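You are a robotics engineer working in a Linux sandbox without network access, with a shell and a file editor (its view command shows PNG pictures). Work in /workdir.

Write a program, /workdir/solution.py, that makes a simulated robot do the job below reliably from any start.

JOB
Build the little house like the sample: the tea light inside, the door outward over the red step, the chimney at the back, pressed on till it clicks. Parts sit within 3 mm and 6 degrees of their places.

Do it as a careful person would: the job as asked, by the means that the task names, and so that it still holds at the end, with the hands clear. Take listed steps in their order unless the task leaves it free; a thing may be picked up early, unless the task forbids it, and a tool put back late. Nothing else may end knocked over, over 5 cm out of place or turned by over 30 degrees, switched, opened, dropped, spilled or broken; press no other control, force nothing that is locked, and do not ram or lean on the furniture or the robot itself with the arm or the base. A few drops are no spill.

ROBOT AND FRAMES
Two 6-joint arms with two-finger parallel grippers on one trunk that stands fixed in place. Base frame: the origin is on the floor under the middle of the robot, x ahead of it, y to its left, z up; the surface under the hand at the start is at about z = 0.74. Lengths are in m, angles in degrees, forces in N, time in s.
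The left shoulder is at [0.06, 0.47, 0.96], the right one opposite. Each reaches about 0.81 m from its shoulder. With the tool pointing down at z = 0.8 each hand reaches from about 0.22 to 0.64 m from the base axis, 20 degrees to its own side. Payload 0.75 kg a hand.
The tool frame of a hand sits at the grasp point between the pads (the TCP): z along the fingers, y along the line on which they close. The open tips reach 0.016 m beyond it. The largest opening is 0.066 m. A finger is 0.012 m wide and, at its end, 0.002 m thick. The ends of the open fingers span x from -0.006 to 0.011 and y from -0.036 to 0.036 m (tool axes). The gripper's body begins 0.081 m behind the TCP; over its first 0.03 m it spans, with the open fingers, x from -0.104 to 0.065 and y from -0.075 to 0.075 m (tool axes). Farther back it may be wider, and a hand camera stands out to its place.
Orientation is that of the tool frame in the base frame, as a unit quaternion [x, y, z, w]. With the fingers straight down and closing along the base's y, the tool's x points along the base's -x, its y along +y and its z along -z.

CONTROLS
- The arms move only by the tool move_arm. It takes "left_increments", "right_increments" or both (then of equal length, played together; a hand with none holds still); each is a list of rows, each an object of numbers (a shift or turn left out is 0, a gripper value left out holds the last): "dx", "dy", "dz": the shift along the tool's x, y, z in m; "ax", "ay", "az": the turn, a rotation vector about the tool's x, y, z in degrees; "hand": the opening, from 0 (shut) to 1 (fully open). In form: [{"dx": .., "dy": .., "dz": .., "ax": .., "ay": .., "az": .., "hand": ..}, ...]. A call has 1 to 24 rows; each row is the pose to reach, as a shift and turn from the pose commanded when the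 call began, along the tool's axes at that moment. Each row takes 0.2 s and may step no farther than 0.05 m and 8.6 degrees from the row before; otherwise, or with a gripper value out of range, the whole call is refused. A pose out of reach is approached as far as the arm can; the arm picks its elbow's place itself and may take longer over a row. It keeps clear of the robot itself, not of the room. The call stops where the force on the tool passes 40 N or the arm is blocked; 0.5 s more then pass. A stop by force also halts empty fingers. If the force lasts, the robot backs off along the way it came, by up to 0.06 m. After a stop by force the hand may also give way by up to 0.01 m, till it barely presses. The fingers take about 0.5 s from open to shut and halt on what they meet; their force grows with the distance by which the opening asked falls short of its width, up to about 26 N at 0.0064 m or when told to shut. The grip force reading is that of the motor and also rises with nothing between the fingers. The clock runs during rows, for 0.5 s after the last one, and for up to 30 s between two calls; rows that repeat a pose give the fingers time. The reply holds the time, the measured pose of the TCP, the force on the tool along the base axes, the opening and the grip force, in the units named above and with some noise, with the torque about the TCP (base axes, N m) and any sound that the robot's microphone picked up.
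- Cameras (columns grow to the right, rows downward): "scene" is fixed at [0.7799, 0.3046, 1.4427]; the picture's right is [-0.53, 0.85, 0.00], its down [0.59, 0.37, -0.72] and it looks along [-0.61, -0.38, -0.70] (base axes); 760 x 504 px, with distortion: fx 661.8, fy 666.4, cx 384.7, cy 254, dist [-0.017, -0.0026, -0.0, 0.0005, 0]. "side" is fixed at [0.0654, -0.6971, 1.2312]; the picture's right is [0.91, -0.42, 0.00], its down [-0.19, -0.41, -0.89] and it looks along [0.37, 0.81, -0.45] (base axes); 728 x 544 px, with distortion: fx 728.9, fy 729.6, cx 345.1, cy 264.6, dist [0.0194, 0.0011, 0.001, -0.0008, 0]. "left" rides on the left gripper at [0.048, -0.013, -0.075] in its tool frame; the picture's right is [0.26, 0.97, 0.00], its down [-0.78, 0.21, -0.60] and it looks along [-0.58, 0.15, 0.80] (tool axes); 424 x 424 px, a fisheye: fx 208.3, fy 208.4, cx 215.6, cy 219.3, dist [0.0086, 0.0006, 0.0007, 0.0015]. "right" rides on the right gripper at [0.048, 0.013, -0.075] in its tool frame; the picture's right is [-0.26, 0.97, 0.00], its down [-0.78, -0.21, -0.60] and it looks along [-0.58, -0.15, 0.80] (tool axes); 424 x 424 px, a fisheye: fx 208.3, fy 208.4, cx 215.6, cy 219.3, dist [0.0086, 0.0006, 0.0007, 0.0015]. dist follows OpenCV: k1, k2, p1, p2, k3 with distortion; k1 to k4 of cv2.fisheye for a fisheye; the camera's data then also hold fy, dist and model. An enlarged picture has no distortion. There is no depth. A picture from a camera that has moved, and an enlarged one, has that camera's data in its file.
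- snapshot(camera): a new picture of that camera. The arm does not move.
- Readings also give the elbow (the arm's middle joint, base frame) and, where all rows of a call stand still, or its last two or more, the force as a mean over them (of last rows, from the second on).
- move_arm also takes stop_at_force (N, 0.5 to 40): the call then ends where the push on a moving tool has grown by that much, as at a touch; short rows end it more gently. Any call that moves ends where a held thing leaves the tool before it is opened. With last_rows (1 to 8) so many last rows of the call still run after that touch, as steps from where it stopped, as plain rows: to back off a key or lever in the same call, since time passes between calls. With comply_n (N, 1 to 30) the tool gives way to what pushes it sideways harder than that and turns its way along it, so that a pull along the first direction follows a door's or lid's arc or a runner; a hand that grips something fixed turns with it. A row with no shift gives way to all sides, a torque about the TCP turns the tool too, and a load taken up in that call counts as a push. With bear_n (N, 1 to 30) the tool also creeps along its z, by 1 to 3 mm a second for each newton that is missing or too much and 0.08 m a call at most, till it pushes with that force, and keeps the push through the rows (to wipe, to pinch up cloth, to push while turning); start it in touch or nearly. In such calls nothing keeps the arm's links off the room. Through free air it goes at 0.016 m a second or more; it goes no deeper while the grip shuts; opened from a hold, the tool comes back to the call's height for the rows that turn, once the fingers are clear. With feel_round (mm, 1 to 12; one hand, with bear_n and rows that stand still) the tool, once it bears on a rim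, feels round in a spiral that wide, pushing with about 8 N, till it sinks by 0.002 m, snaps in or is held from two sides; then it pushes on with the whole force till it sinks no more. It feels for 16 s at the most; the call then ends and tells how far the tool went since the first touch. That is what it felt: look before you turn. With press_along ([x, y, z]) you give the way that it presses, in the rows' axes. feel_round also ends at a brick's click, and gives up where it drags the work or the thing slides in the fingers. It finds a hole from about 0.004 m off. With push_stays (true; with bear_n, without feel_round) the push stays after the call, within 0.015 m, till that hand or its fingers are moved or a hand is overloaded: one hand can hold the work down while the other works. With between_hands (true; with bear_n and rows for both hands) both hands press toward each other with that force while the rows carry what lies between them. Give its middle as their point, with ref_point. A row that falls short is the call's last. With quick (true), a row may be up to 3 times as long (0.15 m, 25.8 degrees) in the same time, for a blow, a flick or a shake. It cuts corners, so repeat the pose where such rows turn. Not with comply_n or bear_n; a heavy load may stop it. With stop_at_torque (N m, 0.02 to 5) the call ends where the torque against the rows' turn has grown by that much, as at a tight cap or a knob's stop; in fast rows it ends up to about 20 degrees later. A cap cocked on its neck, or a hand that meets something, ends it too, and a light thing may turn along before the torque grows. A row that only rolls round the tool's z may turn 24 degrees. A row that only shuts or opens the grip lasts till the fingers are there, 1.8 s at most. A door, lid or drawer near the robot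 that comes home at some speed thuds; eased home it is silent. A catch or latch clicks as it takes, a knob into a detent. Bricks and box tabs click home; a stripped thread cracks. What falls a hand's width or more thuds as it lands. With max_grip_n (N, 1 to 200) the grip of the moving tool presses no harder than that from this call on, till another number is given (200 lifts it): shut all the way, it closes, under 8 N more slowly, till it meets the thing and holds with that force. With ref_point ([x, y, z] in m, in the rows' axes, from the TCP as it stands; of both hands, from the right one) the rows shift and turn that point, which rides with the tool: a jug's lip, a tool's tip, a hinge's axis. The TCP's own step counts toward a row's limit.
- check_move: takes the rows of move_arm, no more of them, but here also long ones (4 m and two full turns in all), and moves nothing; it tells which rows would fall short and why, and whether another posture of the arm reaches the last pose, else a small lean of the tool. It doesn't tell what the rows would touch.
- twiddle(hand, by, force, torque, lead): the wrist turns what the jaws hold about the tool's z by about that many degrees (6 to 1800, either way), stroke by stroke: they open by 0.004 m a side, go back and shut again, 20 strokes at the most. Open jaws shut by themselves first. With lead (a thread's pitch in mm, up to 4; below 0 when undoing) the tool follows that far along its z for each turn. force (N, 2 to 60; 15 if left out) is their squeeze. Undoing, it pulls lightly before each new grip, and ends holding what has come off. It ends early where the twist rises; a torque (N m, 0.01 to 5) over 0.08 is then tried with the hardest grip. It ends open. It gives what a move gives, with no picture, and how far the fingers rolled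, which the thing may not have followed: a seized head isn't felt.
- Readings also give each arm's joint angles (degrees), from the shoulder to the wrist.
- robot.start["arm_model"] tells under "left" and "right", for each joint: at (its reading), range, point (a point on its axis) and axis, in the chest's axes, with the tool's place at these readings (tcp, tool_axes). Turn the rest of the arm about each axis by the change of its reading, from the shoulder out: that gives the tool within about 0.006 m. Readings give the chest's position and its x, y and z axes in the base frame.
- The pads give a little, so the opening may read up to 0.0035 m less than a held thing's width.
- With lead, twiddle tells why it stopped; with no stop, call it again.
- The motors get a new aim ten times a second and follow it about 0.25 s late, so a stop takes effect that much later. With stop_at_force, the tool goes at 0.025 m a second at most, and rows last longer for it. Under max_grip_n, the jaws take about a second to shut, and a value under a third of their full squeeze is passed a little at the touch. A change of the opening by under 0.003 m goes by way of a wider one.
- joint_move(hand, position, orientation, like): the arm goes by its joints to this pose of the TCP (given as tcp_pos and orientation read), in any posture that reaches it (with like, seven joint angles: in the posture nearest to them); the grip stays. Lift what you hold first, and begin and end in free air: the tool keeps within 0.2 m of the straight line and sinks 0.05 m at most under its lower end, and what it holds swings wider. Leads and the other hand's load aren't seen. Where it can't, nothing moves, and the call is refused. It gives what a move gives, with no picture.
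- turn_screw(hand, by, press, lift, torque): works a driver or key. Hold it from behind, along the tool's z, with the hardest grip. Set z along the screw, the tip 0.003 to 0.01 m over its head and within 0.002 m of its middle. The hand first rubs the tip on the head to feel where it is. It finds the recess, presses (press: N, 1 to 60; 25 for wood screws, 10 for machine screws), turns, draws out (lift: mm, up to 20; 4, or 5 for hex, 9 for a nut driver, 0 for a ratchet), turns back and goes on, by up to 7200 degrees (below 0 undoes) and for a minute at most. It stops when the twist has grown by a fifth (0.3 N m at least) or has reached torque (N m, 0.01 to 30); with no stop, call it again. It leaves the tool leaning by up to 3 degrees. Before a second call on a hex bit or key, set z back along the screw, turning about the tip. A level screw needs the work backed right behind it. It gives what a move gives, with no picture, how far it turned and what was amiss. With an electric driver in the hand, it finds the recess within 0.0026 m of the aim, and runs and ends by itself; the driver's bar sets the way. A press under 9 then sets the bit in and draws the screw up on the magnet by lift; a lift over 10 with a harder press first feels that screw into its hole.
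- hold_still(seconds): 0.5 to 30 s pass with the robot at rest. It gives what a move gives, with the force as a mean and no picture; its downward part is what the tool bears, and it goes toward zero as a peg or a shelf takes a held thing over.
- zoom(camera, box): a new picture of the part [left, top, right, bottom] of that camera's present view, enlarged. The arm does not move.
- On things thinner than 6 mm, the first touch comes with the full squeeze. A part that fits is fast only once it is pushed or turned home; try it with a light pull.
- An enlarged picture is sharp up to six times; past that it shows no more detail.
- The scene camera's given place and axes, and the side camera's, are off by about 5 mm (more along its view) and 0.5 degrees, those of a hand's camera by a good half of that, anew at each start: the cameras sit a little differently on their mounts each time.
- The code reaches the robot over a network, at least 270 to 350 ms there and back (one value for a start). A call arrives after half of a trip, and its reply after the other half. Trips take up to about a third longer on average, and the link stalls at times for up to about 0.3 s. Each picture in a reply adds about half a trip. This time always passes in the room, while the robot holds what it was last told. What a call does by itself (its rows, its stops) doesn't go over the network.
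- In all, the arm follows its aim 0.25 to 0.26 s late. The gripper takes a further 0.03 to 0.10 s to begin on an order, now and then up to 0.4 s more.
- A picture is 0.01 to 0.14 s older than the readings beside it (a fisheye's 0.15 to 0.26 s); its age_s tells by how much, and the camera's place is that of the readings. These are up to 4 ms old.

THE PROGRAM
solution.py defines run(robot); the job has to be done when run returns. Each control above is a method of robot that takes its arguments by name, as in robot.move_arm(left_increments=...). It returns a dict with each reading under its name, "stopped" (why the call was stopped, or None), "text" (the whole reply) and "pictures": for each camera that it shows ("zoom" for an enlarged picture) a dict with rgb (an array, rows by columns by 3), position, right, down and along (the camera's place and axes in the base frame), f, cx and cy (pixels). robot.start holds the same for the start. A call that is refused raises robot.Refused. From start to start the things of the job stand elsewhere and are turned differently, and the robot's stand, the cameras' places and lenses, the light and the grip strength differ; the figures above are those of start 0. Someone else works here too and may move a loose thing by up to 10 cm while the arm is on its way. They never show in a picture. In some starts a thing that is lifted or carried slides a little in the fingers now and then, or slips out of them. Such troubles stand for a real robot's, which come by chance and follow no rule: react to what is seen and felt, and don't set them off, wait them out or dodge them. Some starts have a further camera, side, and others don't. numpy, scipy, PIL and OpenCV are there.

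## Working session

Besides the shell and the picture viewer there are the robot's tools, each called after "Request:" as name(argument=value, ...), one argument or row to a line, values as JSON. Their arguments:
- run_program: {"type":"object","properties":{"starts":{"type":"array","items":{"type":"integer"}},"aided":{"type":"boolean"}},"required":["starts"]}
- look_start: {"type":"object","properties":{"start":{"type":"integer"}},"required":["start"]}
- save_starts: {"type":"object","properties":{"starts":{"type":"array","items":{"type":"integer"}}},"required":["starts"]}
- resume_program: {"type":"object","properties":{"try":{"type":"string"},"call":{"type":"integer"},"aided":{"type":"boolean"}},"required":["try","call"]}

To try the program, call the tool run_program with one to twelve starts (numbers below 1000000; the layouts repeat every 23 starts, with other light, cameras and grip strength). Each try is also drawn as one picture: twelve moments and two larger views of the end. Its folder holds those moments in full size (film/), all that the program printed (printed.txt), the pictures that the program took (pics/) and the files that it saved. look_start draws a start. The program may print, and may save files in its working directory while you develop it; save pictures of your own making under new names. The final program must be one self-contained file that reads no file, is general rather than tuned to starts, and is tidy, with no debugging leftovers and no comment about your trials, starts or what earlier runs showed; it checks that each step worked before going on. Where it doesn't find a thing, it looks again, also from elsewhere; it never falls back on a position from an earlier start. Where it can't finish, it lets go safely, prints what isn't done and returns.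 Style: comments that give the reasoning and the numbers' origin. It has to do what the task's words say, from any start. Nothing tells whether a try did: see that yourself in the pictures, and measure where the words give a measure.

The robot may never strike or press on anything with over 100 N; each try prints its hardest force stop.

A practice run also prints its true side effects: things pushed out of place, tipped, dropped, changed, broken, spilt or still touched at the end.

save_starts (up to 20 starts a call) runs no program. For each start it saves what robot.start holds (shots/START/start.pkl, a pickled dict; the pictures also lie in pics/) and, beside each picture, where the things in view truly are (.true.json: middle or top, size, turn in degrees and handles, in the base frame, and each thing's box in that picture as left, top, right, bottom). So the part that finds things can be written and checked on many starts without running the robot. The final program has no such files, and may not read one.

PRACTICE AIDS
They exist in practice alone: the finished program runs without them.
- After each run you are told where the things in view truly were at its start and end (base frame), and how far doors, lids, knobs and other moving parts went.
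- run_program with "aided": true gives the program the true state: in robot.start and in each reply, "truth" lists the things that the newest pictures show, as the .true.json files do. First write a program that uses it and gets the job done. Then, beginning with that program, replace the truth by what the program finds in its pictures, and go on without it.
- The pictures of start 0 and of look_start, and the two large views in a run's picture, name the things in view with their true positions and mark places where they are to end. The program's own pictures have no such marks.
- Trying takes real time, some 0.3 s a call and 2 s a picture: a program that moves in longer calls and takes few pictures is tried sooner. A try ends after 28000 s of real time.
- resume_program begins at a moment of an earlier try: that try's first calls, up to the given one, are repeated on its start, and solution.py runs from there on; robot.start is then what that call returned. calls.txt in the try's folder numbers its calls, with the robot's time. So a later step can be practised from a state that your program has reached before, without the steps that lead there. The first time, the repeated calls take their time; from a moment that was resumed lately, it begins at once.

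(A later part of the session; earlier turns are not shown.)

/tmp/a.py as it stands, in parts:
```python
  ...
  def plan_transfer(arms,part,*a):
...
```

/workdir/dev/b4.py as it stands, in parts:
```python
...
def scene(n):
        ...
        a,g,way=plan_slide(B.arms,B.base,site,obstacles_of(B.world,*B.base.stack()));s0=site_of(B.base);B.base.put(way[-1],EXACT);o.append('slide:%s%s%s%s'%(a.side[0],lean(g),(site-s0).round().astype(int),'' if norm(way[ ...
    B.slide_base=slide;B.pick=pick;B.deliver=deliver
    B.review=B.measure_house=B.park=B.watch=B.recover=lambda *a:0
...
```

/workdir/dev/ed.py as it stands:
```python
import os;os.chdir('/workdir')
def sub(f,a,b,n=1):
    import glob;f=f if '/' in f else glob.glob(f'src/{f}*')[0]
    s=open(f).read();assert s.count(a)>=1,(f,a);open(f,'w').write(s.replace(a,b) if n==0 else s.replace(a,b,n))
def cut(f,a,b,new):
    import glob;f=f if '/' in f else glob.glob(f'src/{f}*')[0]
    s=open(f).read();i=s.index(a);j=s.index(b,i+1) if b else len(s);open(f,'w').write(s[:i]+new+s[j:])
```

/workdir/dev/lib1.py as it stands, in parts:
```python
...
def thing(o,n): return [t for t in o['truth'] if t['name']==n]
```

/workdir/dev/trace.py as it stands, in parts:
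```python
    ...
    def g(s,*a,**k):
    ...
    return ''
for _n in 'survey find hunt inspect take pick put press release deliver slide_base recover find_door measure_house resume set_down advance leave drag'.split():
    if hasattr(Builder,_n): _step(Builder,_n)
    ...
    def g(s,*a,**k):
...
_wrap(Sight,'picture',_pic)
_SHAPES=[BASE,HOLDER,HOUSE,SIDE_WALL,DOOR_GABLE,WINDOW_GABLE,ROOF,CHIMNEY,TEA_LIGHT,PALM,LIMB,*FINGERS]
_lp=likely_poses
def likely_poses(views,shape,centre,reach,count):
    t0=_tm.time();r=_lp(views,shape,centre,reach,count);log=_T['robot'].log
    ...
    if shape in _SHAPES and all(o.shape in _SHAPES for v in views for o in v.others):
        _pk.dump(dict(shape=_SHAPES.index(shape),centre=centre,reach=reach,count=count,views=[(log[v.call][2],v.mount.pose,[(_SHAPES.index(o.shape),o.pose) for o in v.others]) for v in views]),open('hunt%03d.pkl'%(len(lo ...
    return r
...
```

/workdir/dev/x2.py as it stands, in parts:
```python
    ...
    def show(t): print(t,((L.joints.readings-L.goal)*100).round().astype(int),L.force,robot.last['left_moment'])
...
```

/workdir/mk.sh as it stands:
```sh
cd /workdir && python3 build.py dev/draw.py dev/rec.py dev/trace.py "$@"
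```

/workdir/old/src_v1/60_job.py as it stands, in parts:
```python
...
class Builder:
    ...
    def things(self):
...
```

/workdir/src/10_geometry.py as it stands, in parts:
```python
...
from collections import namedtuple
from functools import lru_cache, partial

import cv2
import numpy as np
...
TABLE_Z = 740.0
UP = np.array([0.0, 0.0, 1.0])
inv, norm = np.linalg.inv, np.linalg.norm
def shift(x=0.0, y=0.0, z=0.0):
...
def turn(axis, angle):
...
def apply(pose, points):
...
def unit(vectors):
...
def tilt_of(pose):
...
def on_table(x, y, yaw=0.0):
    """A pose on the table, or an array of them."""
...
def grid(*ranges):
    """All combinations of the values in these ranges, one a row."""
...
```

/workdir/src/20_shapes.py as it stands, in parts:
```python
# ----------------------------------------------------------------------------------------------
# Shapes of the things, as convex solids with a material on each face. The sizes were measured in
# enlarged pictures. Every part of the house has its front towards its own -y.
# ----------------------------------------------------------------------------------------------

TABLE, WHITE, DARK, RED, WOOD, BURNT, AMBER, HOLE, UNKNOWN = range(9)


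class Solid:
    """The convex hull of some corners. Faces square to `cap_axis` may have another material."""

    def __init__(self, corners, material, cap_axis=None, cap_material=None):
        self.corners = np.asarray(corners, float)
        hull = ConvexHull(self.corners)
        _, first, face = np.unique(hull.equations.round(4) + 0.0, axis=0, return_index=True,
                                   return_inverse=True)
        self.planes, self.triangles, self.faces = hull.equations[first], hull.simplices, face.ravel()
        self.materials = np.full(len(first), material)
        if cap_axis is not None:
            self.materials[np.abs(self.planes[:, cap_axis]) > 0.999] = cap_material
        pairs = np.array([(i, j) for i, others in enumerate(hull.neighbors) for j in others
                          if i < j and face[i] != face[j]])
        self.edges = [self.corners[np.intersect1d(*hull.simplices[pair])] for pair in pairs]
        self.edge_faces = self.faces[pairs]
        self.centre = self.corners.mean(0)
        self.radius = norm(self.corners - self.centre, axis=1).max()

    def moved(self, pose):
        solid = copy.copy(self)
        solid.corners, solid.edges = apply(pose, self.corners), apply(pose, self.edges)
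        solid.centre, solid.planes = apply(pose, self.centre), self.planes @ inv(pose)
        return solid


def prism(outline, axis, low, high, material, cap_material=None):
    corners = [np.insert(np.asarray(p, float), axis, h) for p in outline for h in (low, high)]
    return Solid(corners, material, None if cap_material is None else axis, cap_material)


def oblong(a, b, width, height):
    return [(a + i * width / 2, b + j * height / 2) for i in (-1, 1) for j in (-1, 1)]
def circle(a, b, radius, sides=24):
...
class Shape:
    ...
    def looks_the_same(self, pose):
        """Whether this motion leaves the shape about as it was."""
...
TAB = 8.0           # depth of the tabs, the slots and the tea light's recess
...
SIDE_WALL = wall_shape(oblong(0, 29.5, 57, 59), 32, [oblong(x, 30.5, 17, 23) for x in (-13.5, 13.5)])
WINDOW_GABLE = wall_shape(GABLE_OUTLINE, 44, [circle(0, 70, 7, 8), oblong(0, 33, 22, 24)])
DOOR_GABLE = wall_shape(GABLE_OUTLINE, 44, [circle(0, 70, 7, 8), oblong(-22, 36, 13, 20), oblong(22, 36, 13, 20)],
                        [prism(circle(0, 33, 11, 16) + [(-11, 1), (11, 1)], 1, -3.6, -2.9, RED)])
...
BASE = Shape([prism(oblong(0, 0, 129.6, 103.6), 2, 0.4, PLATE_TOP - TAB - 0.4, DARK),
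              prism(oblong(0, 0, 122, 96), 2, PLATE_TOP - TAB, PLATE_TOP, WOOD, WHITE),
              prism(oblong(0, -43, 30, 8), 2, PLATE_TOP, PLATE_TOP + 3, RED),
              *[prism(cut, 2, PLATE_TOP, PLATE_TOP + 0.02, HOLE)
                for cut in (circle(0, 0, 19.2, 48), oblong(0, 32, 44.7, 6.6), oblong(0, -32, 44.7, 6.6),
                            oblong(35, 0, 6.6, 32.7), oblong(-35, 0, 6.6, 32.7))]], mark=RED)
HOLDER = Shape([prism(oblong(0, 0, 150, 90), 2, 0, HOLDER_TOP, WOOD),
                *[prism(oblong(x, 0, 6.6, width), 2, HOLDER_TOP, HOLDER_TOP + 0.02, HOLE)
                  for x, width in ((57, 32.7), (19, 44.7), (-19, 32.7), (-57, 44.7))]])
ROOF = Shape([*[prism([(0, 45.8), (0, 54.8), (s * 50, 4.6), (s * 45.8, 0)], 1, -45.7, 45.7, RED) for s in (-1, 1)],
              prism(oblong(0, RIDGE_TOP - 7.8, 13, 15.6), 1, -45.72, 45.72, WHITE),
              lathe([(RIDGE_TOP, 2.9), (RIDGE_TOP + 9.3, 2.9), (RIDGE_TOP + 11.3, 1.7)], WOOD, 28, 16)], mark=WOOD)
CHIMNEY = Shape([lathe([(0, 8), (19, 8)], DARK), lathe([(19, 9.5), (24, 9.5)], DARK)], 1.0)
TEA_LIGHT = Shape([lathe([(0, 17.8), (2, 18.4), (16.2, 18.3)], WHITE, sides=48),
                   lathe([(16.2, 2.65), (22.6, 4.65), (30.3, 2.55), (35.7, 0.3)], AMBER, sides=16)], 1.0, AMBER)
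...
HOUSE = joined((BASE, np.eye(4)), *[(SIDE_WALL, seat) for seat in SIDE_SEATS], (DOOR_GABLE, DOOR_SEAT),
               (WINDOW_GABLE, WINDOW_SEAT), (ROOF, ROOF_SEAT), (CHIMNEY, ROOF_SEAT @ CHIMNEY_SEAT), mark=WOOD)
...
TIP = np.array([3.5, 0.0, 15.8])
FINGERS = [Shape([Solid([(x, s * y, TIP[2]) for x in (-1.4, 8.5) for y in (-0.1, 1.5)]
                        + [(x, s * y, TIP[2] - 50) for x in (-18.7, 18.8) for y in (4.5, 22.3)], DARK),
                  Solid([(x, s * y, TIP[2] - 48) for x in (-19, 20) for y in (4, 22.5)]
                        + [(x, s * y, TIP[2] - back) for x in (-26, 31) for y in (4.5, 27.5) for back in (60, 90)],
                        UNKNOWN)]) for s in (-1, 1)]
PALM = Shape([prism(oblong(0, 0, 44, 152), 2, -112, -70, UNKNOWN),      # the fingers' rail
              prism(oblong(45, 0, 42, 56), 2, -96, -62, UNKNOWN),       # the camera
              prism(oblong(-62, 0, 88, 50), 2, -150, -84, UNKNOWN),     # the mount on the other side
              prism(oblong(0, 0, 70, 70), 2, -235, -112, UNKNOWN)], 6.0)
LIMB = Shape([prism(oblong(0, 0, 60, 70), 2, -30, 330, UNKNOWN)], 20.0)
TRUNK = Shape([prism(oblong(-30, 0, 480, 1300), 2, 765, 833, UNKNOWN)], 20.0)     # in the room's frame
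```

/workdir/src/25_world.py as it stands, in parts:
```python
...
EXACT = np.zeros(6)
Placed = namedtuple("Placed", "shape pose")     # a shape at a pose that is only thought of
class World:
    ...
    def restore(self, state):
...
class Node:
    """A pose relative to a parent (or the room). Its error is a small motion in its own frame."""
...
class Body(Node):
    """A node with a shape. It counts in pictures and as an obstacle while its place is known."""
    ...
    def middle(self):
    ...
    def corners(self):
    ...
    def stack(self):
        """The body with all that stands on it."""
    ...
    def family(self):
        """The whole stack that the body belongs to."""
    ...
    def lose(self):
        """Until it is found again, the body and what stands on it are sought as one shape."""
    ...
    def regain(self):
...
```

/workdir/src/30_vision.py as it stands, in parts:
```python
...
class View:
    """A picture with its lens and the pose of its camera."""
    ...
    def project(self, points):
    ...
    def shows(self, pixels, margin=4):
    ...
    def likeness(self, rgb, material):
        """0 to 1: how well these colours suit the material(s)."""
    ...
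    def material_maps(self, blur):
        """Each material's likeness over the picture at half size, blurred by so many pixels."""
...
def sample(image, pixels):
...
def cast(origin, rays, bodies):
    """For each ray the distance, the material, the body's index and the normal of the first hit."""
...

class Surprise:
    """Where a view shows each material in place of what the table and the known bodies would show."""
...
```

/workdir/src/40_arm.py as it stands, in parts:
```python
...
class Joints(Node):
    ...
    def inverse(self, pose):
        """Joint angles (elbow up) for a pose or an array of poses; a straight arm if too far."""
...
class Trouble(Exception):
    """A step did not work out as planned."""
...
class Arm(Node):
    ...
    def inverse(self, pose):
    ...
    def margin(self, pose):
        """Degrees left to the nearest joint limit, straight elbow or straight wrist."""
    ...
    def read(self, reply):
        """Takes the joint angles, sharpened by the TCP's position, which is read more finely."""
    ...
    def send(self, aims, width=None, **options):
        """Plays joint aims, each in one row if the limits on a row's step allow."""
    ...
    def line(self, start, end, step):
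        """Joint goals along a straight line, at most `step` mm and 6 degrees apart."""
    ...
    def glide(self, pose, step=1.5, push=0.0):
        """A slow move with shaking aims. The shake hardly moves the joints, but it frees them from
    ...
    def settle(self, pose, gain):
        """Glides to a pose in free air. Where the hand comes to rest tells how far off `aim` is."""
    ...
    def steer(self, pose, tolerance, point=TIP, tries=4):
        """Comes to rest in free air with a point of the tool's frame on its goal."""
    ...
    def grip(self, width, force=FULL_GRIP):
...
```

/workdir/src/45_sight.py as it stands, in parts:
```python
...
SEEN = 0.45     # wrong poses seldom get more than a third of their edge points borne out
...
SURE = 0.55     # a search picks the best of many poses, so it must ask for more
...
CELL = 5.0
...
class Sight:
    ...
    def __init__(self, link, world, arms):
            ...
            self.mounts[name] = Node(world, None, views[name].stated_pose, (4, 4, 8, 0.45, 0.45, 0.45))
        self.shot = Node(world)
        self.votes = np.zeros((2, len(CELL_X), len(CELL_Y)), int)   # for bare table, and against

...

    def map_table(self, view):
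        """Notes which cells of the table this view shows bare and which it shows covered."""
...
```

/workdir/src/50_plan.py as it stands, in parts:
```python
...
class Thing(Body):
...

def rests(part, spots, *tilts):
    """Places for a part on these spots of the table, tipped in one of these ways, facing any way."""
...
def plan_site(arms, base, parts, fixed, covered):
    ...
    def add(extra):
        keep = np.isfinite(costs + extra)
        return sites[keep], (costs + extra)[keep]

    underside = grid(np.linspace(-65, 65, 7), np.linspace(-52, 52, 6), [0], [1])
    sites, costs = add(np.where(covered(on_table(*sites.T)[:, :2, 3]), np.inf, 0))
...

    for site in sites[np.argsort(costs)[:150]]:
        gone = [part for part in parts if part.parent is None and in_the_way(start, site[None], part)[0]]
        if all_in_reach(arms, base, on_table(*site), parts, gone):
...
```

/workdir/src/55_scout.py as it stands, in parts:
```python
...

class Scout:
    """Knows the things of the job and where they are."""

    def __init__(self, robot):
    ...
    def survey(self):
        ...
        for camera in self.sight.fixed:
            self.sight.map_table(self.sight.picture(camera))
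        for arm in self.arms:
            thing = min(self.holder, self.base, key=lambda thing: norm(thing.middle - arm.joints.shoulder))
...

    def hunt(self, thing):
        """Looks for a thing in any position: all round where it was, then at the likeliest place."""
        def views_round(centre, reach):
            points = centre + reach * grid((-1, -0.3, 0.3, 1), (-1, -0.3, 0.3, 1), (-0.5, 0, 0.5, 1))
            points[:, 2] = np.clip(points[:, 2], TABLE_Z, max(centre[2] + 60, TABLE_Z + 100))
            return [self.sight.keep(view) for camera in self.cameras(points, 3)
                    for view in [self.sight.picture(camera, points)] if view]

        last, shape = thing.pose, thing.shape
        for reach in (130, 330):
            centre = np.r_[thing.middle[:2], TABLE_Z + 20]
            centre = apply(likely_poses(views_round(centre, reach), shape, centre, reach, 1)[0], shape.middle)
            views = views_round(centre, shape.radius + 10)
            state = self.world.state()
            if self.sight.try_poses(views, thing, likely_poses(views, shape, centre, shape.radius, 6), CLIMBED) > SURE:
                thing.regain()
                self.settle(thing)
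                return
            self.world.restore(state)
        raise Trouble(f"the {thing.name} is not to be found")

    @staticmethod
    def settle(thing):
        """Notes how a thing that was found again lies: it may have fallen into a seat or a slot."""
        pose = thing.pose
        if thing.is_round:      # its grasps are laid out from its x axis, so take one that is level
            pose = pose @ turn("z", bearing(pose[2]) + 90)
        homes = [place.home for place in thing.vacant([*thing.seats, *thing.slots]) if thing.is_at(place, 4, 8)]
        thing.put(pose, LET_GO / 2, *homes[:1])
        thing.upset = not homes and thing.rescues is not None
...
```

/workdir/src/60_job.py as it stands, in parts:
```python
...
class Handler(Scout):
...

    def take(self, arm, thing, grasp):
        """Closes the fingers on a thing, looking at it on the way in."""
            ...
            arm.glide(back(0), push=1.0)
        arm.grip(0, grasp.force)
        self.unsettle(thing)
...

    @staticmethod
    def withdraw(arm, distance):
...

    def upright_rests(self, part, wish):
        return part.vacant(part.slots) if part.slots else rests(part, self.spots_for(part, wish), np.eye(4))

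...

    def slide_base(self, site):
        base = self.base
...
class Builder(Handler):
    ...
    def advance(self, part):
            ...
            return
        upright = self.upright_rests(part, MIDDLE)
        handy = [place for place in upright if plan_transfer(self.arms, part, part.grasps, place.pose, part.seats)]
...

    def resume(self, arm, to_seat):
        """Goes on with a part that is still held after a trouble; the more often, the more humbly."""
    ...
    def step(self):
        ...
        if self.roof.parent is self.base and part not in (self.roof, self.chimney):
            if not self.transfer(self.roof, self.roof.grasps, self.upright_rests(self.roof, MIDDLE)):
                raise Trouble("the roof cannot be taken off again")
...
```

```bash
cd /workdir && cat > /tmp/e.py <<'E'
exec(open('/workdir/dev/ed.py').read())
sub('50','''    for site in sites[np.argsort(costs)[:150]]:
''','''    for _ in range(min(len(sites) // 8 + 1, 80) if len(sites) else 0):
        site = sites[costs.argmin()]
''')
sub('50','''    for _ in range(min(len(sites) // 8 + 1, 80) if len(sites) else 0):''','''    for _ in range(min(len(sites), 80)):''')
sub('50','''            return site
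    return None''','''            return site
        costs += 0.6 * np.exp(-(norm(sites - site, axis=1) / 22) ** 2)    # its neighbours may well fail too
    return None''')
E
python3 /tmp/e.py; python3 dev/b4.py 0 1 3 4 5 6 7 8 9 10 11 > /tmp/o1 & python3 dev/b4.py 2 12 13 14 15 16 17 18 19 20 21 22 > /tmp/o2; wait; cat /tmp/o1 /tmp/o2 | cut -c1-150 | grep -E -- "->|Trou|\['"
```

```text
2 18s tea:r15 roo:r5 ->[ 400. -225.] lean5 chi:r0 ->[ 350. -135.] lean0 slide:r15[-200   90  -50] sid:l25 sid:l25 doo:l20 win:l15 roo:r5 chi:r15 
17 3s tea:r10 chi:r0 ->[ 360. -135.] lean0 slide:r10[-160  100  -70] sid:r30 sid:l25 doo:l20 win:l15 roo:r5 chi:r15 
```

```bash
cd /workdir && cat > /tmp/e.py <<'E'
exec(open('/workdir/dev/ed.py').read())
cut('30','class Surprise:',None,'')
open('src/35_fallen.py','w').write('''# ----------------------------------------------------------------------------------------------
# Finding a fallen part, which may lie in any position and on other things.
# ----------------------------------------------------------------------------------------------

SLANTS = 8                      # edges are sorted into so many directions
BLURS = (5.0, 2.5, 1.2)         # mm; a search begins with blurred pictures and ends with sharp ones


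def edge_maps(rgb):
    """For each direction, from 0 to 1, where a picture has sharp edges. Shadows and grain are soft."""
    offsets, logs, steps = grid(range(-9, 10), range(-9, 10)) @ (1j, 1), np.log(rgb + 10), []
    for slant in range(SLANTS):
        turned = (offsets * np.exp(-1j * np.pi * slant / SLANTS)).reshape(19, 19)
        fine, soft = (turned.imag * np.exp(-(turned.imag / s) ** 2 / 2 - (turned.real / 3) ** 2 / 2) / s ** 3
                      for s in (1.1, 3.0))
        steps.append(norm(cv2.filter2D(logs, -1, fine), axis=-1) - norm(cv2.filter2D(logs, -1, soft), axis=-1))
    steps = np.maximum(steps, 1e-6)
    noise = max(np.median(steps.max(0)), 0.03)
    return np.clip(steps / noise / 2 - 1, 0, 1) * (steps / steps.max(0)) ** 2


class Surprise:
    """What a view shows that the table and the known bodies don't explain: materials and edges."""

    def __init__(self, view, centre):
        self.view, likeness = view, view.material_maps(0.6)
        rows, columns = likeness.shape[1:]
        rays = view.rays(grid(range(rows), range(columns))[:, ::-1] * 2 + 0.5)
        depth, material, owner, normal = cast(view.pose[:3, 3], rays, view.others)
        self.depth, expected = depth.reshape(rows, columns), material.reshape(rows, columns)
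        # Known edges may be a pixel or two off, so any material expected that near will do.
        explained = np.max([plain * binary_dilation(expected == kind) for kind, plain in enumerate([*likeness, 1])], axis=0)
        self.materials = ((likeness - explained) * (expected < UNKNOWN)).astype(np.float32)
        faces = (material + 10 * owner + normal @ (0.3, 0.7, 1.1)).reshape(rows, columns)
        free = ~binary_dilation((expected == UNKNOWN) | (norm(np.gradient(faces), axis=0) > 0.01))
        edges = [cv2.resize(cv2.dilate(m, None), (columns, rows), interpolation=cv2.INTER_AREA) * free
                 for m in edge_maps(view.rgb)]
        self.edges = {}
        for blur in BLURS:
            size = max(blur * view.focal[0] / norm(view.pose[:3, 3] - centre) / 2, 0.6)
            near = np.minimum([1.5 * size * cv2.GaussianBlur(m, None, size) for m in edges], 1)
            # Where edges run all ways, one in the right direction says little.
            self.edges[blur] = near - 0.7 * near.mean(0) - 0.1 * cv2.GaussianBlur(free.astype(np.float32), None, size)

    def locate(self, points):
        """For points in the camera's frame: their rows and columns in the maps, and whether they show."""
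        pixels = self.view.pixels(points)
        x, y = (np.clip(pixels[..., k] / 2 + 0.25, 0, self.depth.shape[1 - k] - 1).astype(int) for k in (0, 1))
        return y, x, self.view.shows(pixels) & (norm(points, axis=-1) < self.depth[y, x] + 2)

    def gain(self, poses, surface, rims, blur):
        """How much of the surprise a shape explains at each of these poses."""
        relative = (inv(self.view.pose) @ poses).astype(np.float32)
        rotations, shifts = relative[:, :3, :3].transpose(0, 2, 1), relative[:, None, :3, 3]
        to_eye = -(rotations @ unit(shifts).transpose(0, 2, 1))[..., 0]
        points, normals, materials = surface
        y, x, shown = self.locate(points @ rotations + shifts)
        colour = (self.materials[materials, y, x] * np.maximum(to_eye @ normals.T, 0) * shown).mean(1)
        points, tangents, normals = rims
        points, tangents = points @ rotations + shifts, tangents @ rotations
        along = tangents[..., :2] * points[..., 2:] - points[..., :2] * tangents[..., 2:]
        slants = np.round(np.arctan2(along[..., 1], along[..., 0]) * SLANTS / np.pi).astype(int) % SLANTS
        y, x, shown = self.locate(points)
        shown &= np.maximum(to_eye @ normals[:, 0].T, to_eye @ normals[:, 1].T) > 0
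        return 2 * colour + (self.edges[blur][slants, y, x] * shown).mean(1)


def likely_poses(views, shape, centre, reach, ground):
    """A few poses near a centre that best explain what is new in several views, the best first.

    Many poses climb by random steps, never sinking into the table or the bodies on it (`ground`).
    As the parts look much the same when turned over, the best one is also tried in all its turns.
    """
    random, surprises = np.random.default_rng(0), [Surprise(view, centre) for view in views]
    surface, rims = ([(points - shape.middle).astype(np.float32), ways.astype(np.float32), rest]
                     for points, ways, rest in (shape.surface(100, random), shape.rims(80, random)))
    feelers, half = random.permutation(shape.feelers)[:120] - shape.middle, int(reach + shape.radius)
    sky = apply(shift(*centre[:2], TABLE_Z), grid(range(-half, half), range(-half, half), [0]))
    heights = 1e5 - np.minimum(cast(sky.mean(0) + 1e5 * UP, unit(sky - sky.mean(0) - 1e5 * UP), ground)[0], 1e5)
    heights = cv2.erode(TABLE_Z + heights.reshape(2 * half, -1), None)

    def lowest(poses):
        points = feelers @ poses[:, :3, :3].transpose(0, 2, 1)
        cells = np.clip(points[..., :2] + poses[:, None, :2, 3] - centre[:2] + half, 0, 2 * half - 1).astype(int)
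        return (heights[cells[..., 0], cells[..., 1]] - points[..., 2]).max(1)

    def gains(poses, blur):
        floor = lowest(poses)
        poses[:, 2, 3] = np.clip(poses[:, 2, 3], floor - TAB, floor + 3)
        return sum(surprise.gain(poses, surface, rims, blur) for surprise in surprises)

    def climb(poses, blur, rounds, tries):
        for step in np.geomspace(2.5, 0.7, rounds) * blur:
            brood = np.repeat(poses, tries, axis=0)
            moves = random.normal(size=(len(brood), 6)) * step * (random.random((len(brood), 6)) < 0.5)
            moves[::tries] = 0
            brood[:, :3, 3] += moves[:, :3] / 2
            brood[:, :3, :3] = Rotation.from_rotvec(moves[:, 3:] / shape.radius).as_matrix() @ brood[:, :3, :3]
            scores = gains(brood, blur).reshape(-1, tries)
            poses = brood[np.arange(len(poses)) * tries + scores.argmax(1)]
        return poses[np.argsort(-scores.max(1))]

    cube, count = Rotation.create_group("O").as_matrix(), 12000
    poses = on_table(*(centre[:2] + random.uniform(-reach, reach, (count, 2))).T, random.uniform(0, 360, count))
    poses[::2, :3, :3] = Rotation.from_quat(random.normal(size=(count // 2, 4))).as_matrix()
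    poses[:, :3, :3] = poses[:, :3, :3] @ random.choice(cube, count)
    poses[:, 2, 3] = lowest(poses)
    coarse, medium, fine = BLURS
    poses = climb(climb(poses, coarse, 1, 1)[:500], coarse, 8, 5)
    poses = climb(poses[:120], medium, 16, 6)
    turned = np.repeat(poses[:1], len(cube), axis=0)
    turned[:, :3, :3] = poses[0, :3, :3] @ cube
    distinct = []
    for pose in climb(np.concatenate([poses[:30], climb(turned, medium, 16, 8)]), fine, 20, 8):
        pose = pose @ shift(*-shape.middle)
        if not any(shape.looks_the_same(inv(other) @ pose) for other in distinct):
            distinct.append(pose)
    return distinct[:8]


''')
sub('45','''    def map_table(self, view):''','''    def changes(self, size):
        """The two places where the fixed cameras show most that is new and not known, of about this size."""
        cells, change = grid(CELL_X, CELL_Y, [TABLE_Z + 10]), 0.0
        for camera, then in self.first_views.items():
            now, eye = self.keep(self.picture(camera)), then.pose[:3, 3]
            edges = cv2.blur(edge_maps(200 * (now.rgb + 20) / (then.rgb + 20)).max(0), (5, 5))
            hidden = np.isfinite(cast(eye, unit(cells - eye), then.others + now.others)[0]).reshape(len(CELL_X), -1)
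            pixels = now.project(cells).reshape(*hidden.shape, 2)
            change += sample(edges, pixels) * (now.shows(pixels) & ~binary_dilation(hidden, iterations=2))
        change = cv2.GaussianBlur(change * binary_dilation(self.votes[0], iterations=20), None, size / CELL / 2).ravel()
        first = cells[change.argmax()]
        return [first, cells[np.argmax(change * (norm(cells - first, axis=1) > 2 * size))]]

    def map_table(self, view):''')
sub('45','''        self.shot = Node(world)
''','''        self.shot, self.first_views = Node(world), {}
''')
sub('55','''            self.sight.map_table(self.sight.picture(camera))
''','''            self.sight.first_views[camera] = view = self.sight.keep(self.sight.picture(camera))
            self.sight.map_table(view)
''')
cut('55','    def hunt(self','    @staticmethod','''    def hunt(self, thing):
        """Looks for a thing in any position: where the table has changed, where it was, and round that."""
        last, searched = thing.middle, []
        changed = self.sight.changes(thing.shape.radius) if self.sight.first_views else []
        ring = [last + 1.5 * HUNT_REACH * turn("z", angle)[:3, 0] for angle in ROUND[::2]]
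        for centre in [*changed[:1], last, *changed[1:], *ring]:
            if all(norm((centre - other)[:2]) > HUNT_REACH / 3 for other in searched):
                searched.append(centre)
                if self.hunt_at(thing, np.r_[centre[:2], TABLE_Z + 30]):
                    return
        raise Trouble(f"the {thing.name} is not to be found")

    def hunt_at(self, thing, centre):
        reach = HUNT_REACH + thing.shape.radius / 2
        points = np.array([(*p, centre[2] + z) for r in (reach / 2, reach) for p in circle(*centre[:2], r, 12) for z in (-25, 35)])
        views = [self.sight.keep(view) for camera in self.cameras(points, 3)
                 for view in [self.sight.picture(camera, points)] if view]
        homes = [place.pose for place in thing.vacant([*thing.seats[:2], *thing.slots])
                 if norm(place.pose[:2, 3] - centre[:2]) < HUNT_REACH]
        poses = likely_poses(views, thing.shape, centre, HUNT_REACH, things_of(self.world))
        state = self.world.state()
        if self.sight.try_poses(views, thing, poses + homes, CLIMBED) > SURE:
            thing.regain()
            self.settle(thing)
        else:
            self.world.restore(state)
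        return thing.found

''')
sub('55','''

class Scout''','''HUNT_REACH = 55.0   # how far round one place a fallen part is sought in one set of pictures


class Scout''')
sub('dev/trace.py','def likely_poses(views,shape,centre,reach,count):','def likely_poses(views,shape,centre,reach,count):')
sub('dev/trace.py','PALM,LIMB,*FINGERS]','PALM,LIMB,*FINGERS,TRUNK]')
sub('dev/trace.py','reach=reach,count=count,','reach=reach,')
sub('dev/trace.py','survey find hunt inspect','survey find hunt hunt_at inspect')
E
python3 /tmp/e.py; cat > dev/h1.py <<'E'
# offline hunts: h1.py files...
exec(open('/workdir/dev/dv.py').read())
SH=[BASE,HOLDER,HOUSE,SIDE_WALL,DOOR_GABLE,WINDOW_GABLE,ROOF,CHIMNEY,TEA_LIGHT,PALM,LIMB,*FINGERS,TRUNK]
NM=['base','holder','finished','side wall','door','window','roof','chimney','tea light']
def case(f):
    d=pickle.load(open(f,'rb'));W=World();S=Sight.__new__(Sight);S.world=W;S.shot=Node(W);V=[];T=[]
    for o,pose,others in d['views']:
        v=View(list(o['pictures'].values())[0],S.shot);v.mount=Node(W,None,pose);v.pose=pose;v.others=[Placed(SH[i],p) for i,p in others];V.append(v)
        T+=[t for t in o.get('truth',[]) if NM[d['shape']] in t['name']]
    ground=[Placed(SH[i],p) for i,p in others if i<9]
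    T=[t for t in T if all(norm(np.array(t['centre'])*1000-apply(g.pose,g.shape.middle))>9 for g in ground if g.shape is SH[d['shape']])]
    return d,S,V,ground,Body(W,'x',SH[d['shape']]),T[-1] if T else None
if __name__=='__main__':
  for f in sys.argv[1:]:
    d,S,V,G,b,t=case(f);c=d['centre'];tc=np.array(t['centre'])*1000 if t else None
    if d['reach']!=HUNT_REACH:
        if not t or norm((tc-c)[:2])>d['reach'] or d['reach']>200: continue
        c=np.r_[tc[:2]+(15,-12),770]
    t0=time.time();P=likely_poses(V,b.shape,c,HUNT_REACH,G);t1=time.time()-t0;st=b.world.state();R=[]
    for p in P:
        b.world.restore(st);s=S.try_poses(V,b,[p],CLIMBED);R.append((s,b.middle,tilt_of(b.pose)))
    s,m,tl=max(R,key=lambda r:r[0])
    print(f[5:-4],NM[d['shape']][:5],'%.0fs'%t1,'%.2f'%s,'tilt %.0f'%tl,('true %d z%.0f off %.0f err %.0f'%(t['tilt'],tc[2]-740,norm((tc-c)[:2]),norm(m-tc))) if t else 'absent',' '.join('%.2f'%r[0] for r in R),flush=True)
E
python3 dev/h1.py $(for s in 3 8 9 12 18; do ls runs/020_start$s/hunt*.pkl | head -4; done) runs/020_start3/hunt3*.pkl runs/019*/hunt*.pkl 2>&1 | tail -22
```

```text
020_start3/hunt085 tea l 8s 0.03 tilt 106 true 0 z18 off 19 err 20 0.03 0.03 0.03 0.03 0.03 0.02 0.02 0.03
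020_start8/hunt077 tea l 7s 0.97 tilt 1 true 0 z18 off 19 err 7 0.97 0.96 0.96 0.31 0.33 0.29 0.28 0.26
020_start8/hunt091 tea l 7s 0.97 tilt 0 true 0 z18 off 19 err 6 0.97 0.97 0.97 0.97 0.97 0.33 0.10 0.08
020_start8/hunt275 door 7s 0.78 tilt 87 true 87 z6 off 19 err 3 0.78 0.20 0.14 0.05 0.12 0.12 0.03 0.05
020_start9/hunt078 tea l 7s 0.71 tilt 137 true 133 z13 off 19 err 3 0.69 0.71 0.60 0.40 0.23 0.07 0.05 0.05
020_start12/hunt139 side  7s 0.95 tilt 90 true 90 z3 off 19 err 2 0.95 0.94 0.94 0.70 0.57 0.55 0.60 0.21
020_start12/hunt152 side  7s 0.94 tilt 90 true 90 z3 off 19 err 3 0.94 0.56 0.59 0.53 0.49 0.53 0.44 0.05
020_start12/hunt263 side  7s 0.83 tilt 0 true 0 z42 off 19 err 4 0.83 0.62 0.80 0.53 0.59 0.55 0.82 0.49
020_start18/hunt073 tea l 8s 0.90 tilt 24 true 25 z42 off 19 err 7 0.88 0.88 0.88 0.85 0.86 0.89 0.90 0.90
020_start18/hunt086 tea l 8s 0.78 tilt 24 true 25 z42 off 19 err 7 0.77 0.74 0.78 0.77 0.78 0.08 0.31 0.06
020_start18/hunt168 side  7s 0.91 tilt 48 true 49 z47 off 19 err 6 0.90 0.72 0.60 0.91 0.90 0.64 0.90 0.68
020_start18/hunt179 side  7s 0.90 tilt 48 true 49 z47 off 19 err 5 0.90 0.90 0.47 0.69 0.53 0.64 0.60 0.52
020_start3/hunt315 side  7s 0.87 tilt 68 true 69 z17 off 19 err 1 0.86 0.87 0.86 0.78 0.85 0.72 0.43 0.40
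020_start3/hunt329 side  8s 0.88 tilt 69 true 69 z17 off 19 err 1 0.88 0.88 0.88 0.76 0.28 0.54 0.52 0.15
019_start10/hunt329 roof 7s 0.92 tilt 0 true 0 z37 off 19 err 2 0.92 0.22 0.06 0.05 0.02 0.02 0.02 0.06
019_start10/hunt340 roof 8s 0.93 tilt 0 true 0 z37 off 19 err 2 0.93 0.20 0.04 0.04 0.01 0.02 0.01 0.03
```

```bash
cd /workdir && cat > /tmp/e.py <<'E'
exec(open('/workdir/dev/ed.py').read())
cut('55','    def hunt(self','    @staticmethod','''    def hunt(self, thing):
        """Looks for a thing in any position: where the table has changed, where it was, and round that."""
        last, searched = thing.middle, []
        changed = self.sight.changes(thing.shape.radius) if self.sight.first_views else []
        ring = [last + 1.7 * HUNT_REACH * turn("z", angle)[:3, 0] for angle in ROUND[::2]]
        for centre in [*changed[:1], last, *changed[1:], *ring]:
            if all(norm((centre - other)[:2]) > HUNT_REACH / 3 for other in searched):
                searched.append(centre)
                score, place = self.hunt_at(thing, centre, 0.8)
                if SEEN < score and not thing.found:    # it may lie partly outside these pictures
                    self.hunt_at(thing, place, SURE)
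                if thing.found:
                    return
        raise Trouble(f"the {thing.name} is not to be found")

    def hunt_at(self, thing, centre, enough):
        """Tells how well and where the thing fits best near a centre; with enough, it counts as found."""
        centre, reach = np.r_[centre[:2], TABLE_Z + 30], HUNT_REACH + thing.shape.radius / 2
        top = max([60, *(other.corners[:, 2].max() - TABLE_Z for other in things_of(self.world)
                         if norm((other.middle - centre)[:2]) < reach)])
        points = np.array([(*p, TABLE_Z + z) for r, z in ((reach, 5), (reach / 2, 15), (reach / 4, 35), (reach / 2, top + 20))
                           for p in circle(*centre[:2], r, 12)])
        views = [self.sight.keep(view) for camera in self.cameras(points, 3)
                 for view in [self.sight.picture(camera, points)] if view]
        poses = likely_poses(views, thing.shape, centre, HUNT_REACH, things_of(self.world))
        poses += [place.pose for place in thing.vacant([*thing.seats[:1], *thing.slots])
                  if norm(place.pose[:2, 3] - centre[:2]) < HUNT_REACH]
        state = self.world.state()
        score, place = self.sight.try_poses(views, thing, poses, CLIMBED), thing.middle
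        if score > enough:
            thing.regain()
            self.settle(thing)
        else:
            self.world.restore(state)
        return score, place

''')
E
python3 /tmp/e.py; cat > dev/b5.py <<'E'
# offline rescue planning: b5.py KIND N...
_n=__name__;__name__='x';exec(open('/workdir/dev/b4.py').read())
K=dict(side=(1,[('x',90)]),side2=(2,[('x',90)]),door=(3,[('x',90),('x',-90)]),win=(4,[('x',90)]),roof90=(5,[('x',90),('x',-90)]),roof135=(5,[('y',126)]),roof0=(5,[('x',0)]),
 tea90=(0,[('y',90)]),tea133=(0,[('x',133)]),chim=(6,[('x',86)]),chim180=(6,[('x',180)]))
def trial(kind,n,verbose=True):
    B=scene(n%23);i,tl=K[kind];part=B.parts[i];r=np.random.default_rng(n);dl=B.deliver;st={}
    def deliver(a,pl):
        if a.held is part and not st and pl.home:
            st['t']=time.time();a.held=None;p0=part.middle[:2]
            while 1:
                u=r.random();xy=p0*u+pl.pose[:2,3]*(1-u)+r.normal(size=2)*45
                pose=rests(part,[xy],turn('z',r.uniform(0,360))@turn(*tl[r.integers(len(tl))]))[0].pose
                gap=clearance([Placed(part.shape,pose)],obstacles_of(B.world,part),50)
                if gap>.5 and not B.covered(xy[None])[0]: break
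            part.put(pose,EXACT);B.settle(part);B.o.clear();B.o.append('%s gap%.0f'%(xy.round(),gap))
        else:
            dl(a,pl)
            if st and pl in part.seats if 0 else st and pl.home is part.seats[0].home and part.parent is pl.home: raise StopIteration
    B.deliver=deliver
    try:
        for _ in range(20):
            if not B.step(): break
        res='LOOP'
    except StopIteration: res='ok'
    except Trouble as e: res='FAIL'
    print(kind,n,res,'%.0fs'%(time.time()-st['t']),*B.o[:9],flush=True)
if _n=='__main__':
  for kind in sys.argv[1].split(','):
    for n in range(int(sys.argv[2]),int(sys.argv[3])): trial(kind,n)
E
(timeout 560 python3 dev/b5.py tea90,tea133,chim,chim180,roof0 0 8 > /tmp/o1 2>&1 & timeout 560 python3 dev/b5.py side,door,roof90,roof135 0 8 > /tmp/o2 2>&1; wait); cat /tmp/o1 /tmp/o2 | sed 's/  */ /g' | cut -c1-170
```

```text
tea90 0 ok 80s [411. 28.] gap25 tea:l0/w37 c1.0 HANDOVER tea:r90
tea90 1 ok 58s [407. -62.] gap3 tea:r41/w37 c1.5 HANDOVER tea:l73
tea90 2 ok 47s [498. -72.] gap11 tea:r36/w37 c1.2 HANDOVER tea:l90 ->[365. 10.] lean0 tea:r15
tea90 3 ok 49s [341. 12.] gap24 tea:l0/w37 c1.0 HANDOVER tea:r90
tea90 4 ok 92s [360. -51.] gap8 tea:r30/w37 c1.0 HANDOVER tea:l90 ->[485. 85.] lean0 tea:r35
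tea90 5 ok 60s [295. -69.] gap50 tea:l48/w37 c1.2 ->[550. 110.] lean50 tea:l20
tea90 6 ok 85s [364. -83.] gap6 tea:r20/w37 c1.0 HANDOVER tea:l90 ->[490. 60.] lean10 tea:r30
tea90 7 ok 55s [403. -12.] gap13 tea:l10/w37 c1.0 HANDOVER tea:r90
side 0 ok 0s [343. 73.] gap13 sid:r30/w57 c2.0 ->base[440. 34.] lean60
side 1 ok 1s [317. -16.] gap4 sid:l0/w57 c1.2 HANDOVER sid:r90
side 2 ok 1s [485. -44.] gap13 sid:r10/w57 c1.5 HANDOVER sid:l90
side 3 ok 0s [581. 110.] gap50 sid:l40/w57 c1.9 ->base[455. 24.] lean50
side 4 ok 1s [527. -76.] gap5 sid:r20/w57 c2.1 HANDOVER sid:l90
side 5 ok 1s [497. 24.] gap6 sid:l20/w57 c1.5 HANDOVER sid:r90
side 6 ok 0s [ 451. -111.] gap24 sid:r20/w57 c2.0 ->holder[351. -43.] lean70 sid:r15
side 7 ok 1s [454. 139.] gap7 sid:l0/w57 c1.4 HANDOVER sid:r90
door 0 ok 1s [499. 236.] gap11 doo:l40/w44 c2.5 HANDOVER doo:r90
door 1 ok 1s [291. -54.] gap11 doo:l20/w44 c2.5 HANDOVER doo:r90
door 2 FAIL 2s [392. 111.] gap2
door 3 FAIL 2s [320. 136.] gap1
door 4 ok 0s [ 486. -161.] gap4 doo:r0/w44 c2.2 HANDOVER doo:l90/w6 c1.2 ->base[417. -94.] lean50
door 5 ok 1s [249. 61.] gap6 doo:l0/w44 c2.2 HANDOVER doo:r90
door 6 ok 1s [449. -43.] gap10 doo:r0/w44 c2.2 HANDOVER doo:l90 ->holder[356. -5.] lean15 doo:r10
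door 7 FAIL 2s [285. 52.] gap6
roof90 0 ok 1s [ 302. -111.] gap31 roo:r30/w13 c1.2 ->[ 305. -120.] lean60 roo:r15
roof90 1 ok 1s [ 251. -358.] gap1 roo:r30/w13 c1.5 ->base[ 433. -130.] lean60
roof90 2 ok 0s [ 435. -173.] gap19 roo:r55
roof90 3 ok 0s [281. -37.] gap26 roo:l30/w13 c1.5 ->base[421. 18.] lean60
roof90 4 ok 1s [ 321. -167.] gap6 roo:r40/w13 c1.0 ->[480. 115.] lean50 roo:l30
roof90 5 ok 1s [ 372. -152.] gap36 roo:r40/w13 c1.0 ->base[391. 4.] lean50
roof90 6 ok 0s [ 357. -359.] gap10 roo:r30/w13 c1.0 ->base[ 467. -264.] lean60
roof90 7 ok 2s [ 448. -154.] gap6 roo:r0/w13 c1.4 HANDOVER roo:l110
roof135 0 ok 2s [319. -94.] gap21 roo:r9/w6 c1.6 HANDOVER roo:l124
roof135 1 ok 2s [ 289. -278.] gap29 roo:r9/w6 c1.6 HANDOVER roo:l117/w13 c1.0 ->base[ 433. -130.] lean40
roof135 2 ok 2s [ 441. -162.] gap10 roo:r13/w6 c1.6 HANDOVER roo:l125
roof135 3 ok 3s [264. 8.] gap9 roo:r13/w6 c1.6 HANDOVER roo:l125
roof135 4 ok 2s [ 321. -167.] gap16 roo:l31/w6 c1.6 HANDOVER roo:r126
roof135 5 ok 2s [ 372. -152.] gap36 roo:r9/w6 c1.6 HANDOVER roo:l126
roof135 6 ok 2s [ 309. -300.] gap20 roo:r9/w6 c1.6 HANDOVER roo:l117/w13 c1.0 ->[530. -5.] lean40 roo:r35
roof135 7 ok 2s [ 430. -123.] gap2 roo:r9/w6 c1.6 HANDOVER roo:l124
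```

```bash
cd /workdir && cat > /tmp/e.py <<'E'
exec(open('/workdir/dev/ed.py').read())
sub('10','from functools import lru_cache, partial\n','from functools import lru_cache, partial\nfrom itertools import islice\n')
cut('60','        upright = self.upright_rests(part, MIDDLE)','    def resume','''        upright = self.upright_rests(part)
        handy = list(islice((place for place in upright
                             if plan_transfer(self.arms, part, part.grasps, place.pose, part.seats)), 24))
        handy = handy or upright[:24 * part.upset]
        # Let go at up to half the tilt that would topple it, a part rights itself on the table.
        lean = {self.light: 35, self.roof: 20, self.chimney: 14}.get(part)
        tilted = [Place(None, resting(part, place.pose @ turn(axis, sign * lean)), 0)
                  for place in (handy if lean else ()) for axis in "xy"[:2 - part.is_round] for sign in (-1, 1)]
        if not (self.transfer(part, part.grasps, handy)
                or self.transfer(part, part.rescues, handy + tilted if lean else part.seats + handy)
                or self.hand_over(part, part.seats) or self.hand_over(part, handy[::5] if lean else handy)):
            self.shift_aside(part)

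    def shift_aside(self, part):
        """Gets a part that lies awkwardly into the open: lays it on its side there, or drags it."""
        spots = self.spots_for(part, (part.middle[:2] + MIDDLE) / 2)
        if not (self.transfer(part, part.rescues, rests(part, spots[:3], turn("x", 90), turn("x", -90)))
                or self.drag(part)):
            raise Trouble(f"no arm can bring the {part.name} to its place")

''')
sub('60','''    def upright_rests(self, part, wish):
        return part.vacant(part.slots) if part.slots else rests(part, self.spots_for(part, wish), np.eye(4))''','''    def upright_rests(self, part):
        return part.vacant(part.slots) if part.slots else rests(part, self.spots_for(part, MIDDLE), np.eye(4))''')
sub('60','self.upright_rests(part, MIDDLE)','self.upright_rests(part)',0)
sub('60','self.upright_rests(self.roof, MIDDLE)','self.upright_rests(self.roof)')
sub('60','''    def slide_base(self''','''    def drag(self, part):
        """Presses lightly on a part with the shut fingers and draws it over the table, if an arm can."""
        plan = plan_drag(self.arms, part, self.covered)
        if plan:
            arm, start, end = plan
            touch = inv(part.pose) @ start
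            self.approach(arm, part, touch, 1.0)
            move = end @ inv(start)
            arm.glide(part.pose @ touch, push=3.0)
            goal = move @ part.pose @ touch
            part.local, part.upset = part.local @ inv(part.pose) @ move @ part.pose, True
            part.lose()
            arm.send([joints + arm.lead for joints in arm.line(arm.goal_pose, goal, 3.0)])
            arm.goal = arm.inverse(goal)
            self.withdraw(arm, APPROACH)
        return bool(plan)

    def slide_base(self''')
cut('60','    def take(self','        arm.grip(0, grasp.force)','''    def approach(self, arm, thing, pose, opening):
        """Brings the hand to just short of a pose in a thing's frame, looking at the thing on the way."""
        self.travel(arm, thing.pose @ pose @ shift(z=-APPROACH), opening)
        self.look_round(arm)
        for distance in (LIFT, 12):
            if not self.sight.look([arm.side], thing.family()).get(thing, True):
                if not self.sight.look(self.sight.fixed, thing.family()).get(thing):
                    if thing.parent is None:
                        thing.lose()
                    raise Trouble(f"the {thing.name} is not where it was")
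            arm.steer(thing.pose @ pose @ shift(z=-distance), 1.5)

    def take(self, arm, thing, grasp):
        """Closes the fingers on a thing."""
        self.approach(arm, thing, grasp.pose, grasp.opening)
        goal = thing.pose @ grasp.pose
        arm.glide(goal)
        if norm(apply(arm.pose, TIP) - apply(goal, TIP)) > 1.3:
            arm.steer(goal, 1.0, tries=2)
        if Grasps([grasp]).heights(thing.pose)[0] < 2.5:    # the table itself sets the height best
            arm.glide(goal, push=1.0)
''')
cut('50','def rests(','# ------','''def resting(part, pose):
    """The pose, raised or lowered until the part just touches the table."""
    return shift(z=TABLE_Z - apply(pose, part.shape.corners)[:, 2].min()) @ pose


def rests(part, spots, *tilts):
    """Places for a part on these spots of the table, tipped in one of these ways, facing any way."""
    return [Place(None, resting(part, on_table(*spot, yaw) @ tilt @ shift(*-part.shape.middle)), 0)
            for spot in spots for tilt in tilts for yaw in ROUND]


def plan_drag(arms, part, covered):
    """(arm, first pose, last pose) for a fingertip to draw a part to where it has most room; or None."""
    obstacles, options = obstacles_of(part.world, *part.stack()), []

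    def room(move):
        gaps = [clearance(part.shapes_at(shift(*share * move) @ part.pose), obstacles, 40) for share in (0.2, 0.5, 1)]
        end = (part.middle + move)[:2]
        return 3 * min(gaps) + gaps[-1] - norm(end - MIDDLE) / 5 - 200 * covered((part.corners + move)[:, :2]).mean()

    move = max((50 * turn("z", angle)[:3, 0] for angle in ROUND), key=room)
    sky = part.middle + 100 * UP
    top = sky - min(cast(sky, -UP[None], [part])[0][0], 100) * UP
    for arm in arms:
        for grasp in from_above([(0, 0, 0, 0)], ROUND, 0, 0, 0):
            poses = shift(*top) @ grasp.pose, shift(*top + move) @ grasp.pose
            if arm.margin(shift(z=LIFT) @ np.array(poses)).min() > 0:
                options.append((min(clearance(hand_at(pose, 0), obstacles, 15) for pose in poses), grasp.cost, arm, poses))
    gap, _, arm, poses = max(options, key=lambda option: option[0] - 3 * option[1], default=(0, 0, None, None))
    return (arm, *poses) if gap > 1 else None


''')
sub('dev/b4.py',"    B.slide_base=slide;","""    def drag(p):
        pl=plan_drag(B.arms,p,B.covered)
        if pl: m=pl[2]@inv(pl[1]);p.put(m@p.pose,EXACT);o.append('DRAG%s'%m[:2,3].round())
        return bool(pl)
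    B.drag=drag;B.slide_base=slide;""")
E
python3 /tmp/e.py; (timeout 560 python3 dev/b5.py tea90,tea133,chim 0 6 > /tmp/o1 2>&1 & (timeout 300 python3 dev/b5.py door,win 0 23 | grep -E "DRAG|FAIL|LOOP"; timeout 250 python3 dev/b5.py chim180,roof0 0 4) > /tmp/o2 2>&1; wait); cat /tmp/o1 /tmp/o2 | sed 's/  */ /g' | cut -c1-170
```

```text
tea90 0 ok 21s [411. 28.] gap25 tea:l10/w37 c1.0 ->[335. 75.] lean45 LYING tea:l17
tea90 1 ok 18s [407. -62.] gap3 tea:r20/w37 c1.5 ->[285. -45.] lean35 LYING tea:r17
tea90 2 ok 22s [498. -72.] gap11 tea:r0/w37 c1.2 ->[365. 70.] lean55 LYING tea:l35 ->[365. 10.] lean0 tea:r15
tea90 3 ok 20s [341. 12.] gap24 tea:l20/w37 c1.0 ->[335. 25.] lean35 LYING tea:l20
tea90 4 ok 84s [360. -51.] gap8 tea:r36/w37 c1.2 ->[425. 0.] lean42 LYING tea:l35 ->[425. 0.] lean5 tea:r5
tea90 5 ok 27s [295. -69.] gap50 tea:l41/w37 c1.2 ->[320. -85.] lean33 LYING tea:r5
tea133 0 ok 28s [411. 28.] gap29 tea:l3/w37 c1.0 HANDOVER tea:r133
tea133 1 ok 25s [407. -62.] gap2 tea:l27/w37 c1.9 HANDOVER tea:r133
tea133 2 ok 13s [498. -72.] gap17 tea:l39/w37 c1.0 HANDOVER tea:r131
tea133 3 ok 23s [341. 12.] gap19 tea:l3/w37 c1.0 HANDOVER tea:r132
tea133 4 ok 39s [360. -51.] gap2 tea:r53/w37 c1.0 ->[425. 0.] lean45 LYING tea:r17
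tea133 5 ok 31s [295. -69.] gap50 tea:l34/w37 c1.0 HANDOVER tea:r135
chim 0 ok 18s [374. 22.] gap2 chi:l33/w17 c1.9 ->[332. 70.] lean31 LYING chi:l10/w17 c1.0 ->[320. 83.] lean10 LYING chi:l20/w17 c1.9 ->[320. 0.] lean56 chi:l12
chim 1 FAIL 54s [289. -74.] gap50 chi:r24/w17 c1.0 ->[315. -53.] lean20 LYING chi:r10/w17 c1.0 ->[315. -53.] lean10 LYING chi:r10/w17 c1.0 ->[315. -53.] lean10 LYING chi:
chim 2 ok 5s [ 324. -125.] gap36 chi:r33/w17 c1.9 ->[ 360. -149.] lean36 LYING chi:r40/w17 c1.0 ->[505. -55.] lean36 chi:r11
chim 3 FAIL 48s [294. 68.] gap33 chi:l4/w17 c1.2 ->[268. 85.] lean0 LYING chi:l0/w17 c1.2 ->[268. 85.] lean0 LYING chi:l0/w17 c1.2 ->[268. 85.] lean0 LYING chi:l0/w17 c1.
chim 4 ok 9s [ 245. -119.] gap23 chi:r33/w17 c1.9 ->[ 360. -169.] lean31 LYING chi:r10/w17 c1.0 ->[ 404. -170.] lean10 LYING chi:r30/w17 c1.9 ->[420. 60.] lean46 chi:l18
chim 5 FAIL 2s [202. 5.] gap6
door 2 ok 2s [392. 111.] gap2 DRAG[-43. 25.] doo:l0/w44 c2.2 HANDOVER doo:r90
door 3 ok 2s [320. 136.] gap1 DRAG[-43. 25.] doo:l0/w44 c2.2 HANDOVER doo:r90
door 7 FAIL 2s [285. 52.] gap6 DRAG[ 43. -25.]
door 11 FAIL 9s [256. -52.] gap4 DRAG[-25. 43.] DRAG[ 0. 50.] DRAG[25. 43.] DRAG[25. 43.] DRAG[-25. -43.] DRAG[25. 43.] DRAG[-25. -43.] DRAG[25. 43.]
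door 14 FAIL 8s [504. 77.] gap16 doo:l10/w44 c2.5 ->[506. 143.] lean10 LYING doo:l0/w44 c2.2 ->[506. 143.] lean0 LYING doo:l0/w44 c2.2 ->[506. 143.] lean0 LYING doo:l0/w4
door 15 FAIL 9s [280. 116.] gap15 DRAG[-25. -43.] DRAG[ 0. -50.] DRAG[ 0. 50.] DRAG[ 0. -50.] DRAG[ 0. 50.] DRAG[ 0. -50.] DRAG[ 0. 50.] DRAG[ 0. -50.]
door 19 FAIL 9s [238. 55.] gap18 DRAG[ 0. -50.] DRAG[ 0. 50.] DRAG[ 0. -50.] DRAG[ 0. 50.] DRAG[ 0. -50.] DRAG[ 0. 50.] DRAG[ 0. -50.] DRAG[ 0. 50.]
win 9 ok 3s [430. 125.] gap8 DRAG[-25. 43.] win:l0/w44 c2.2 HANDOVER win:r90
win 11 ok 3s [320. 194.] gap1 DRAG[-43. 25.] DRAG[25. 43.] win:l0/w44 c2.2 HANDOVER win:r90
win 18 FAIL 9s [560. -87.] gap33 DRAG[-0. 50.] DRAG[-25. 43.] DRAG[ 25. -43.] DRAG[-25. 43.] DRAG[ 25. -43.] DRAG[-25. 43.] DRAG[ 25. -43.] DRAG[-25. 43.]
chim180 0 ok 9s [374. 22.] gap4 chi:r50/w17 c1.5 HANDOVER chi:l180/w17 c1.9 ->[320. 0.] lean0 chi:l20
chim180 1 ok 4s [289. -74.] gap50 chi:l10/w17 c1.0 HANDOVER chi:r165
chim180 2 ok 4s [ 324. -125.] gap41 chi:r10/w17 c1.0 HANDOVER chi:l170
chim180 3 ok 4s [294. 68.] gap42 chi:r10/w17 c1.0 HANDOVER chi:l165
roof0 0 ok 0s [319. -94.] gap15 roo:l20
roof0 1 ok 0s [ 289. -278.] gap26 roo:r0
roof0 2 ok 0s [ 441. -162.] gap13 roo:r0
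roof0 3 ok 0s [ 339. -102.] gap17 roo:r20
```

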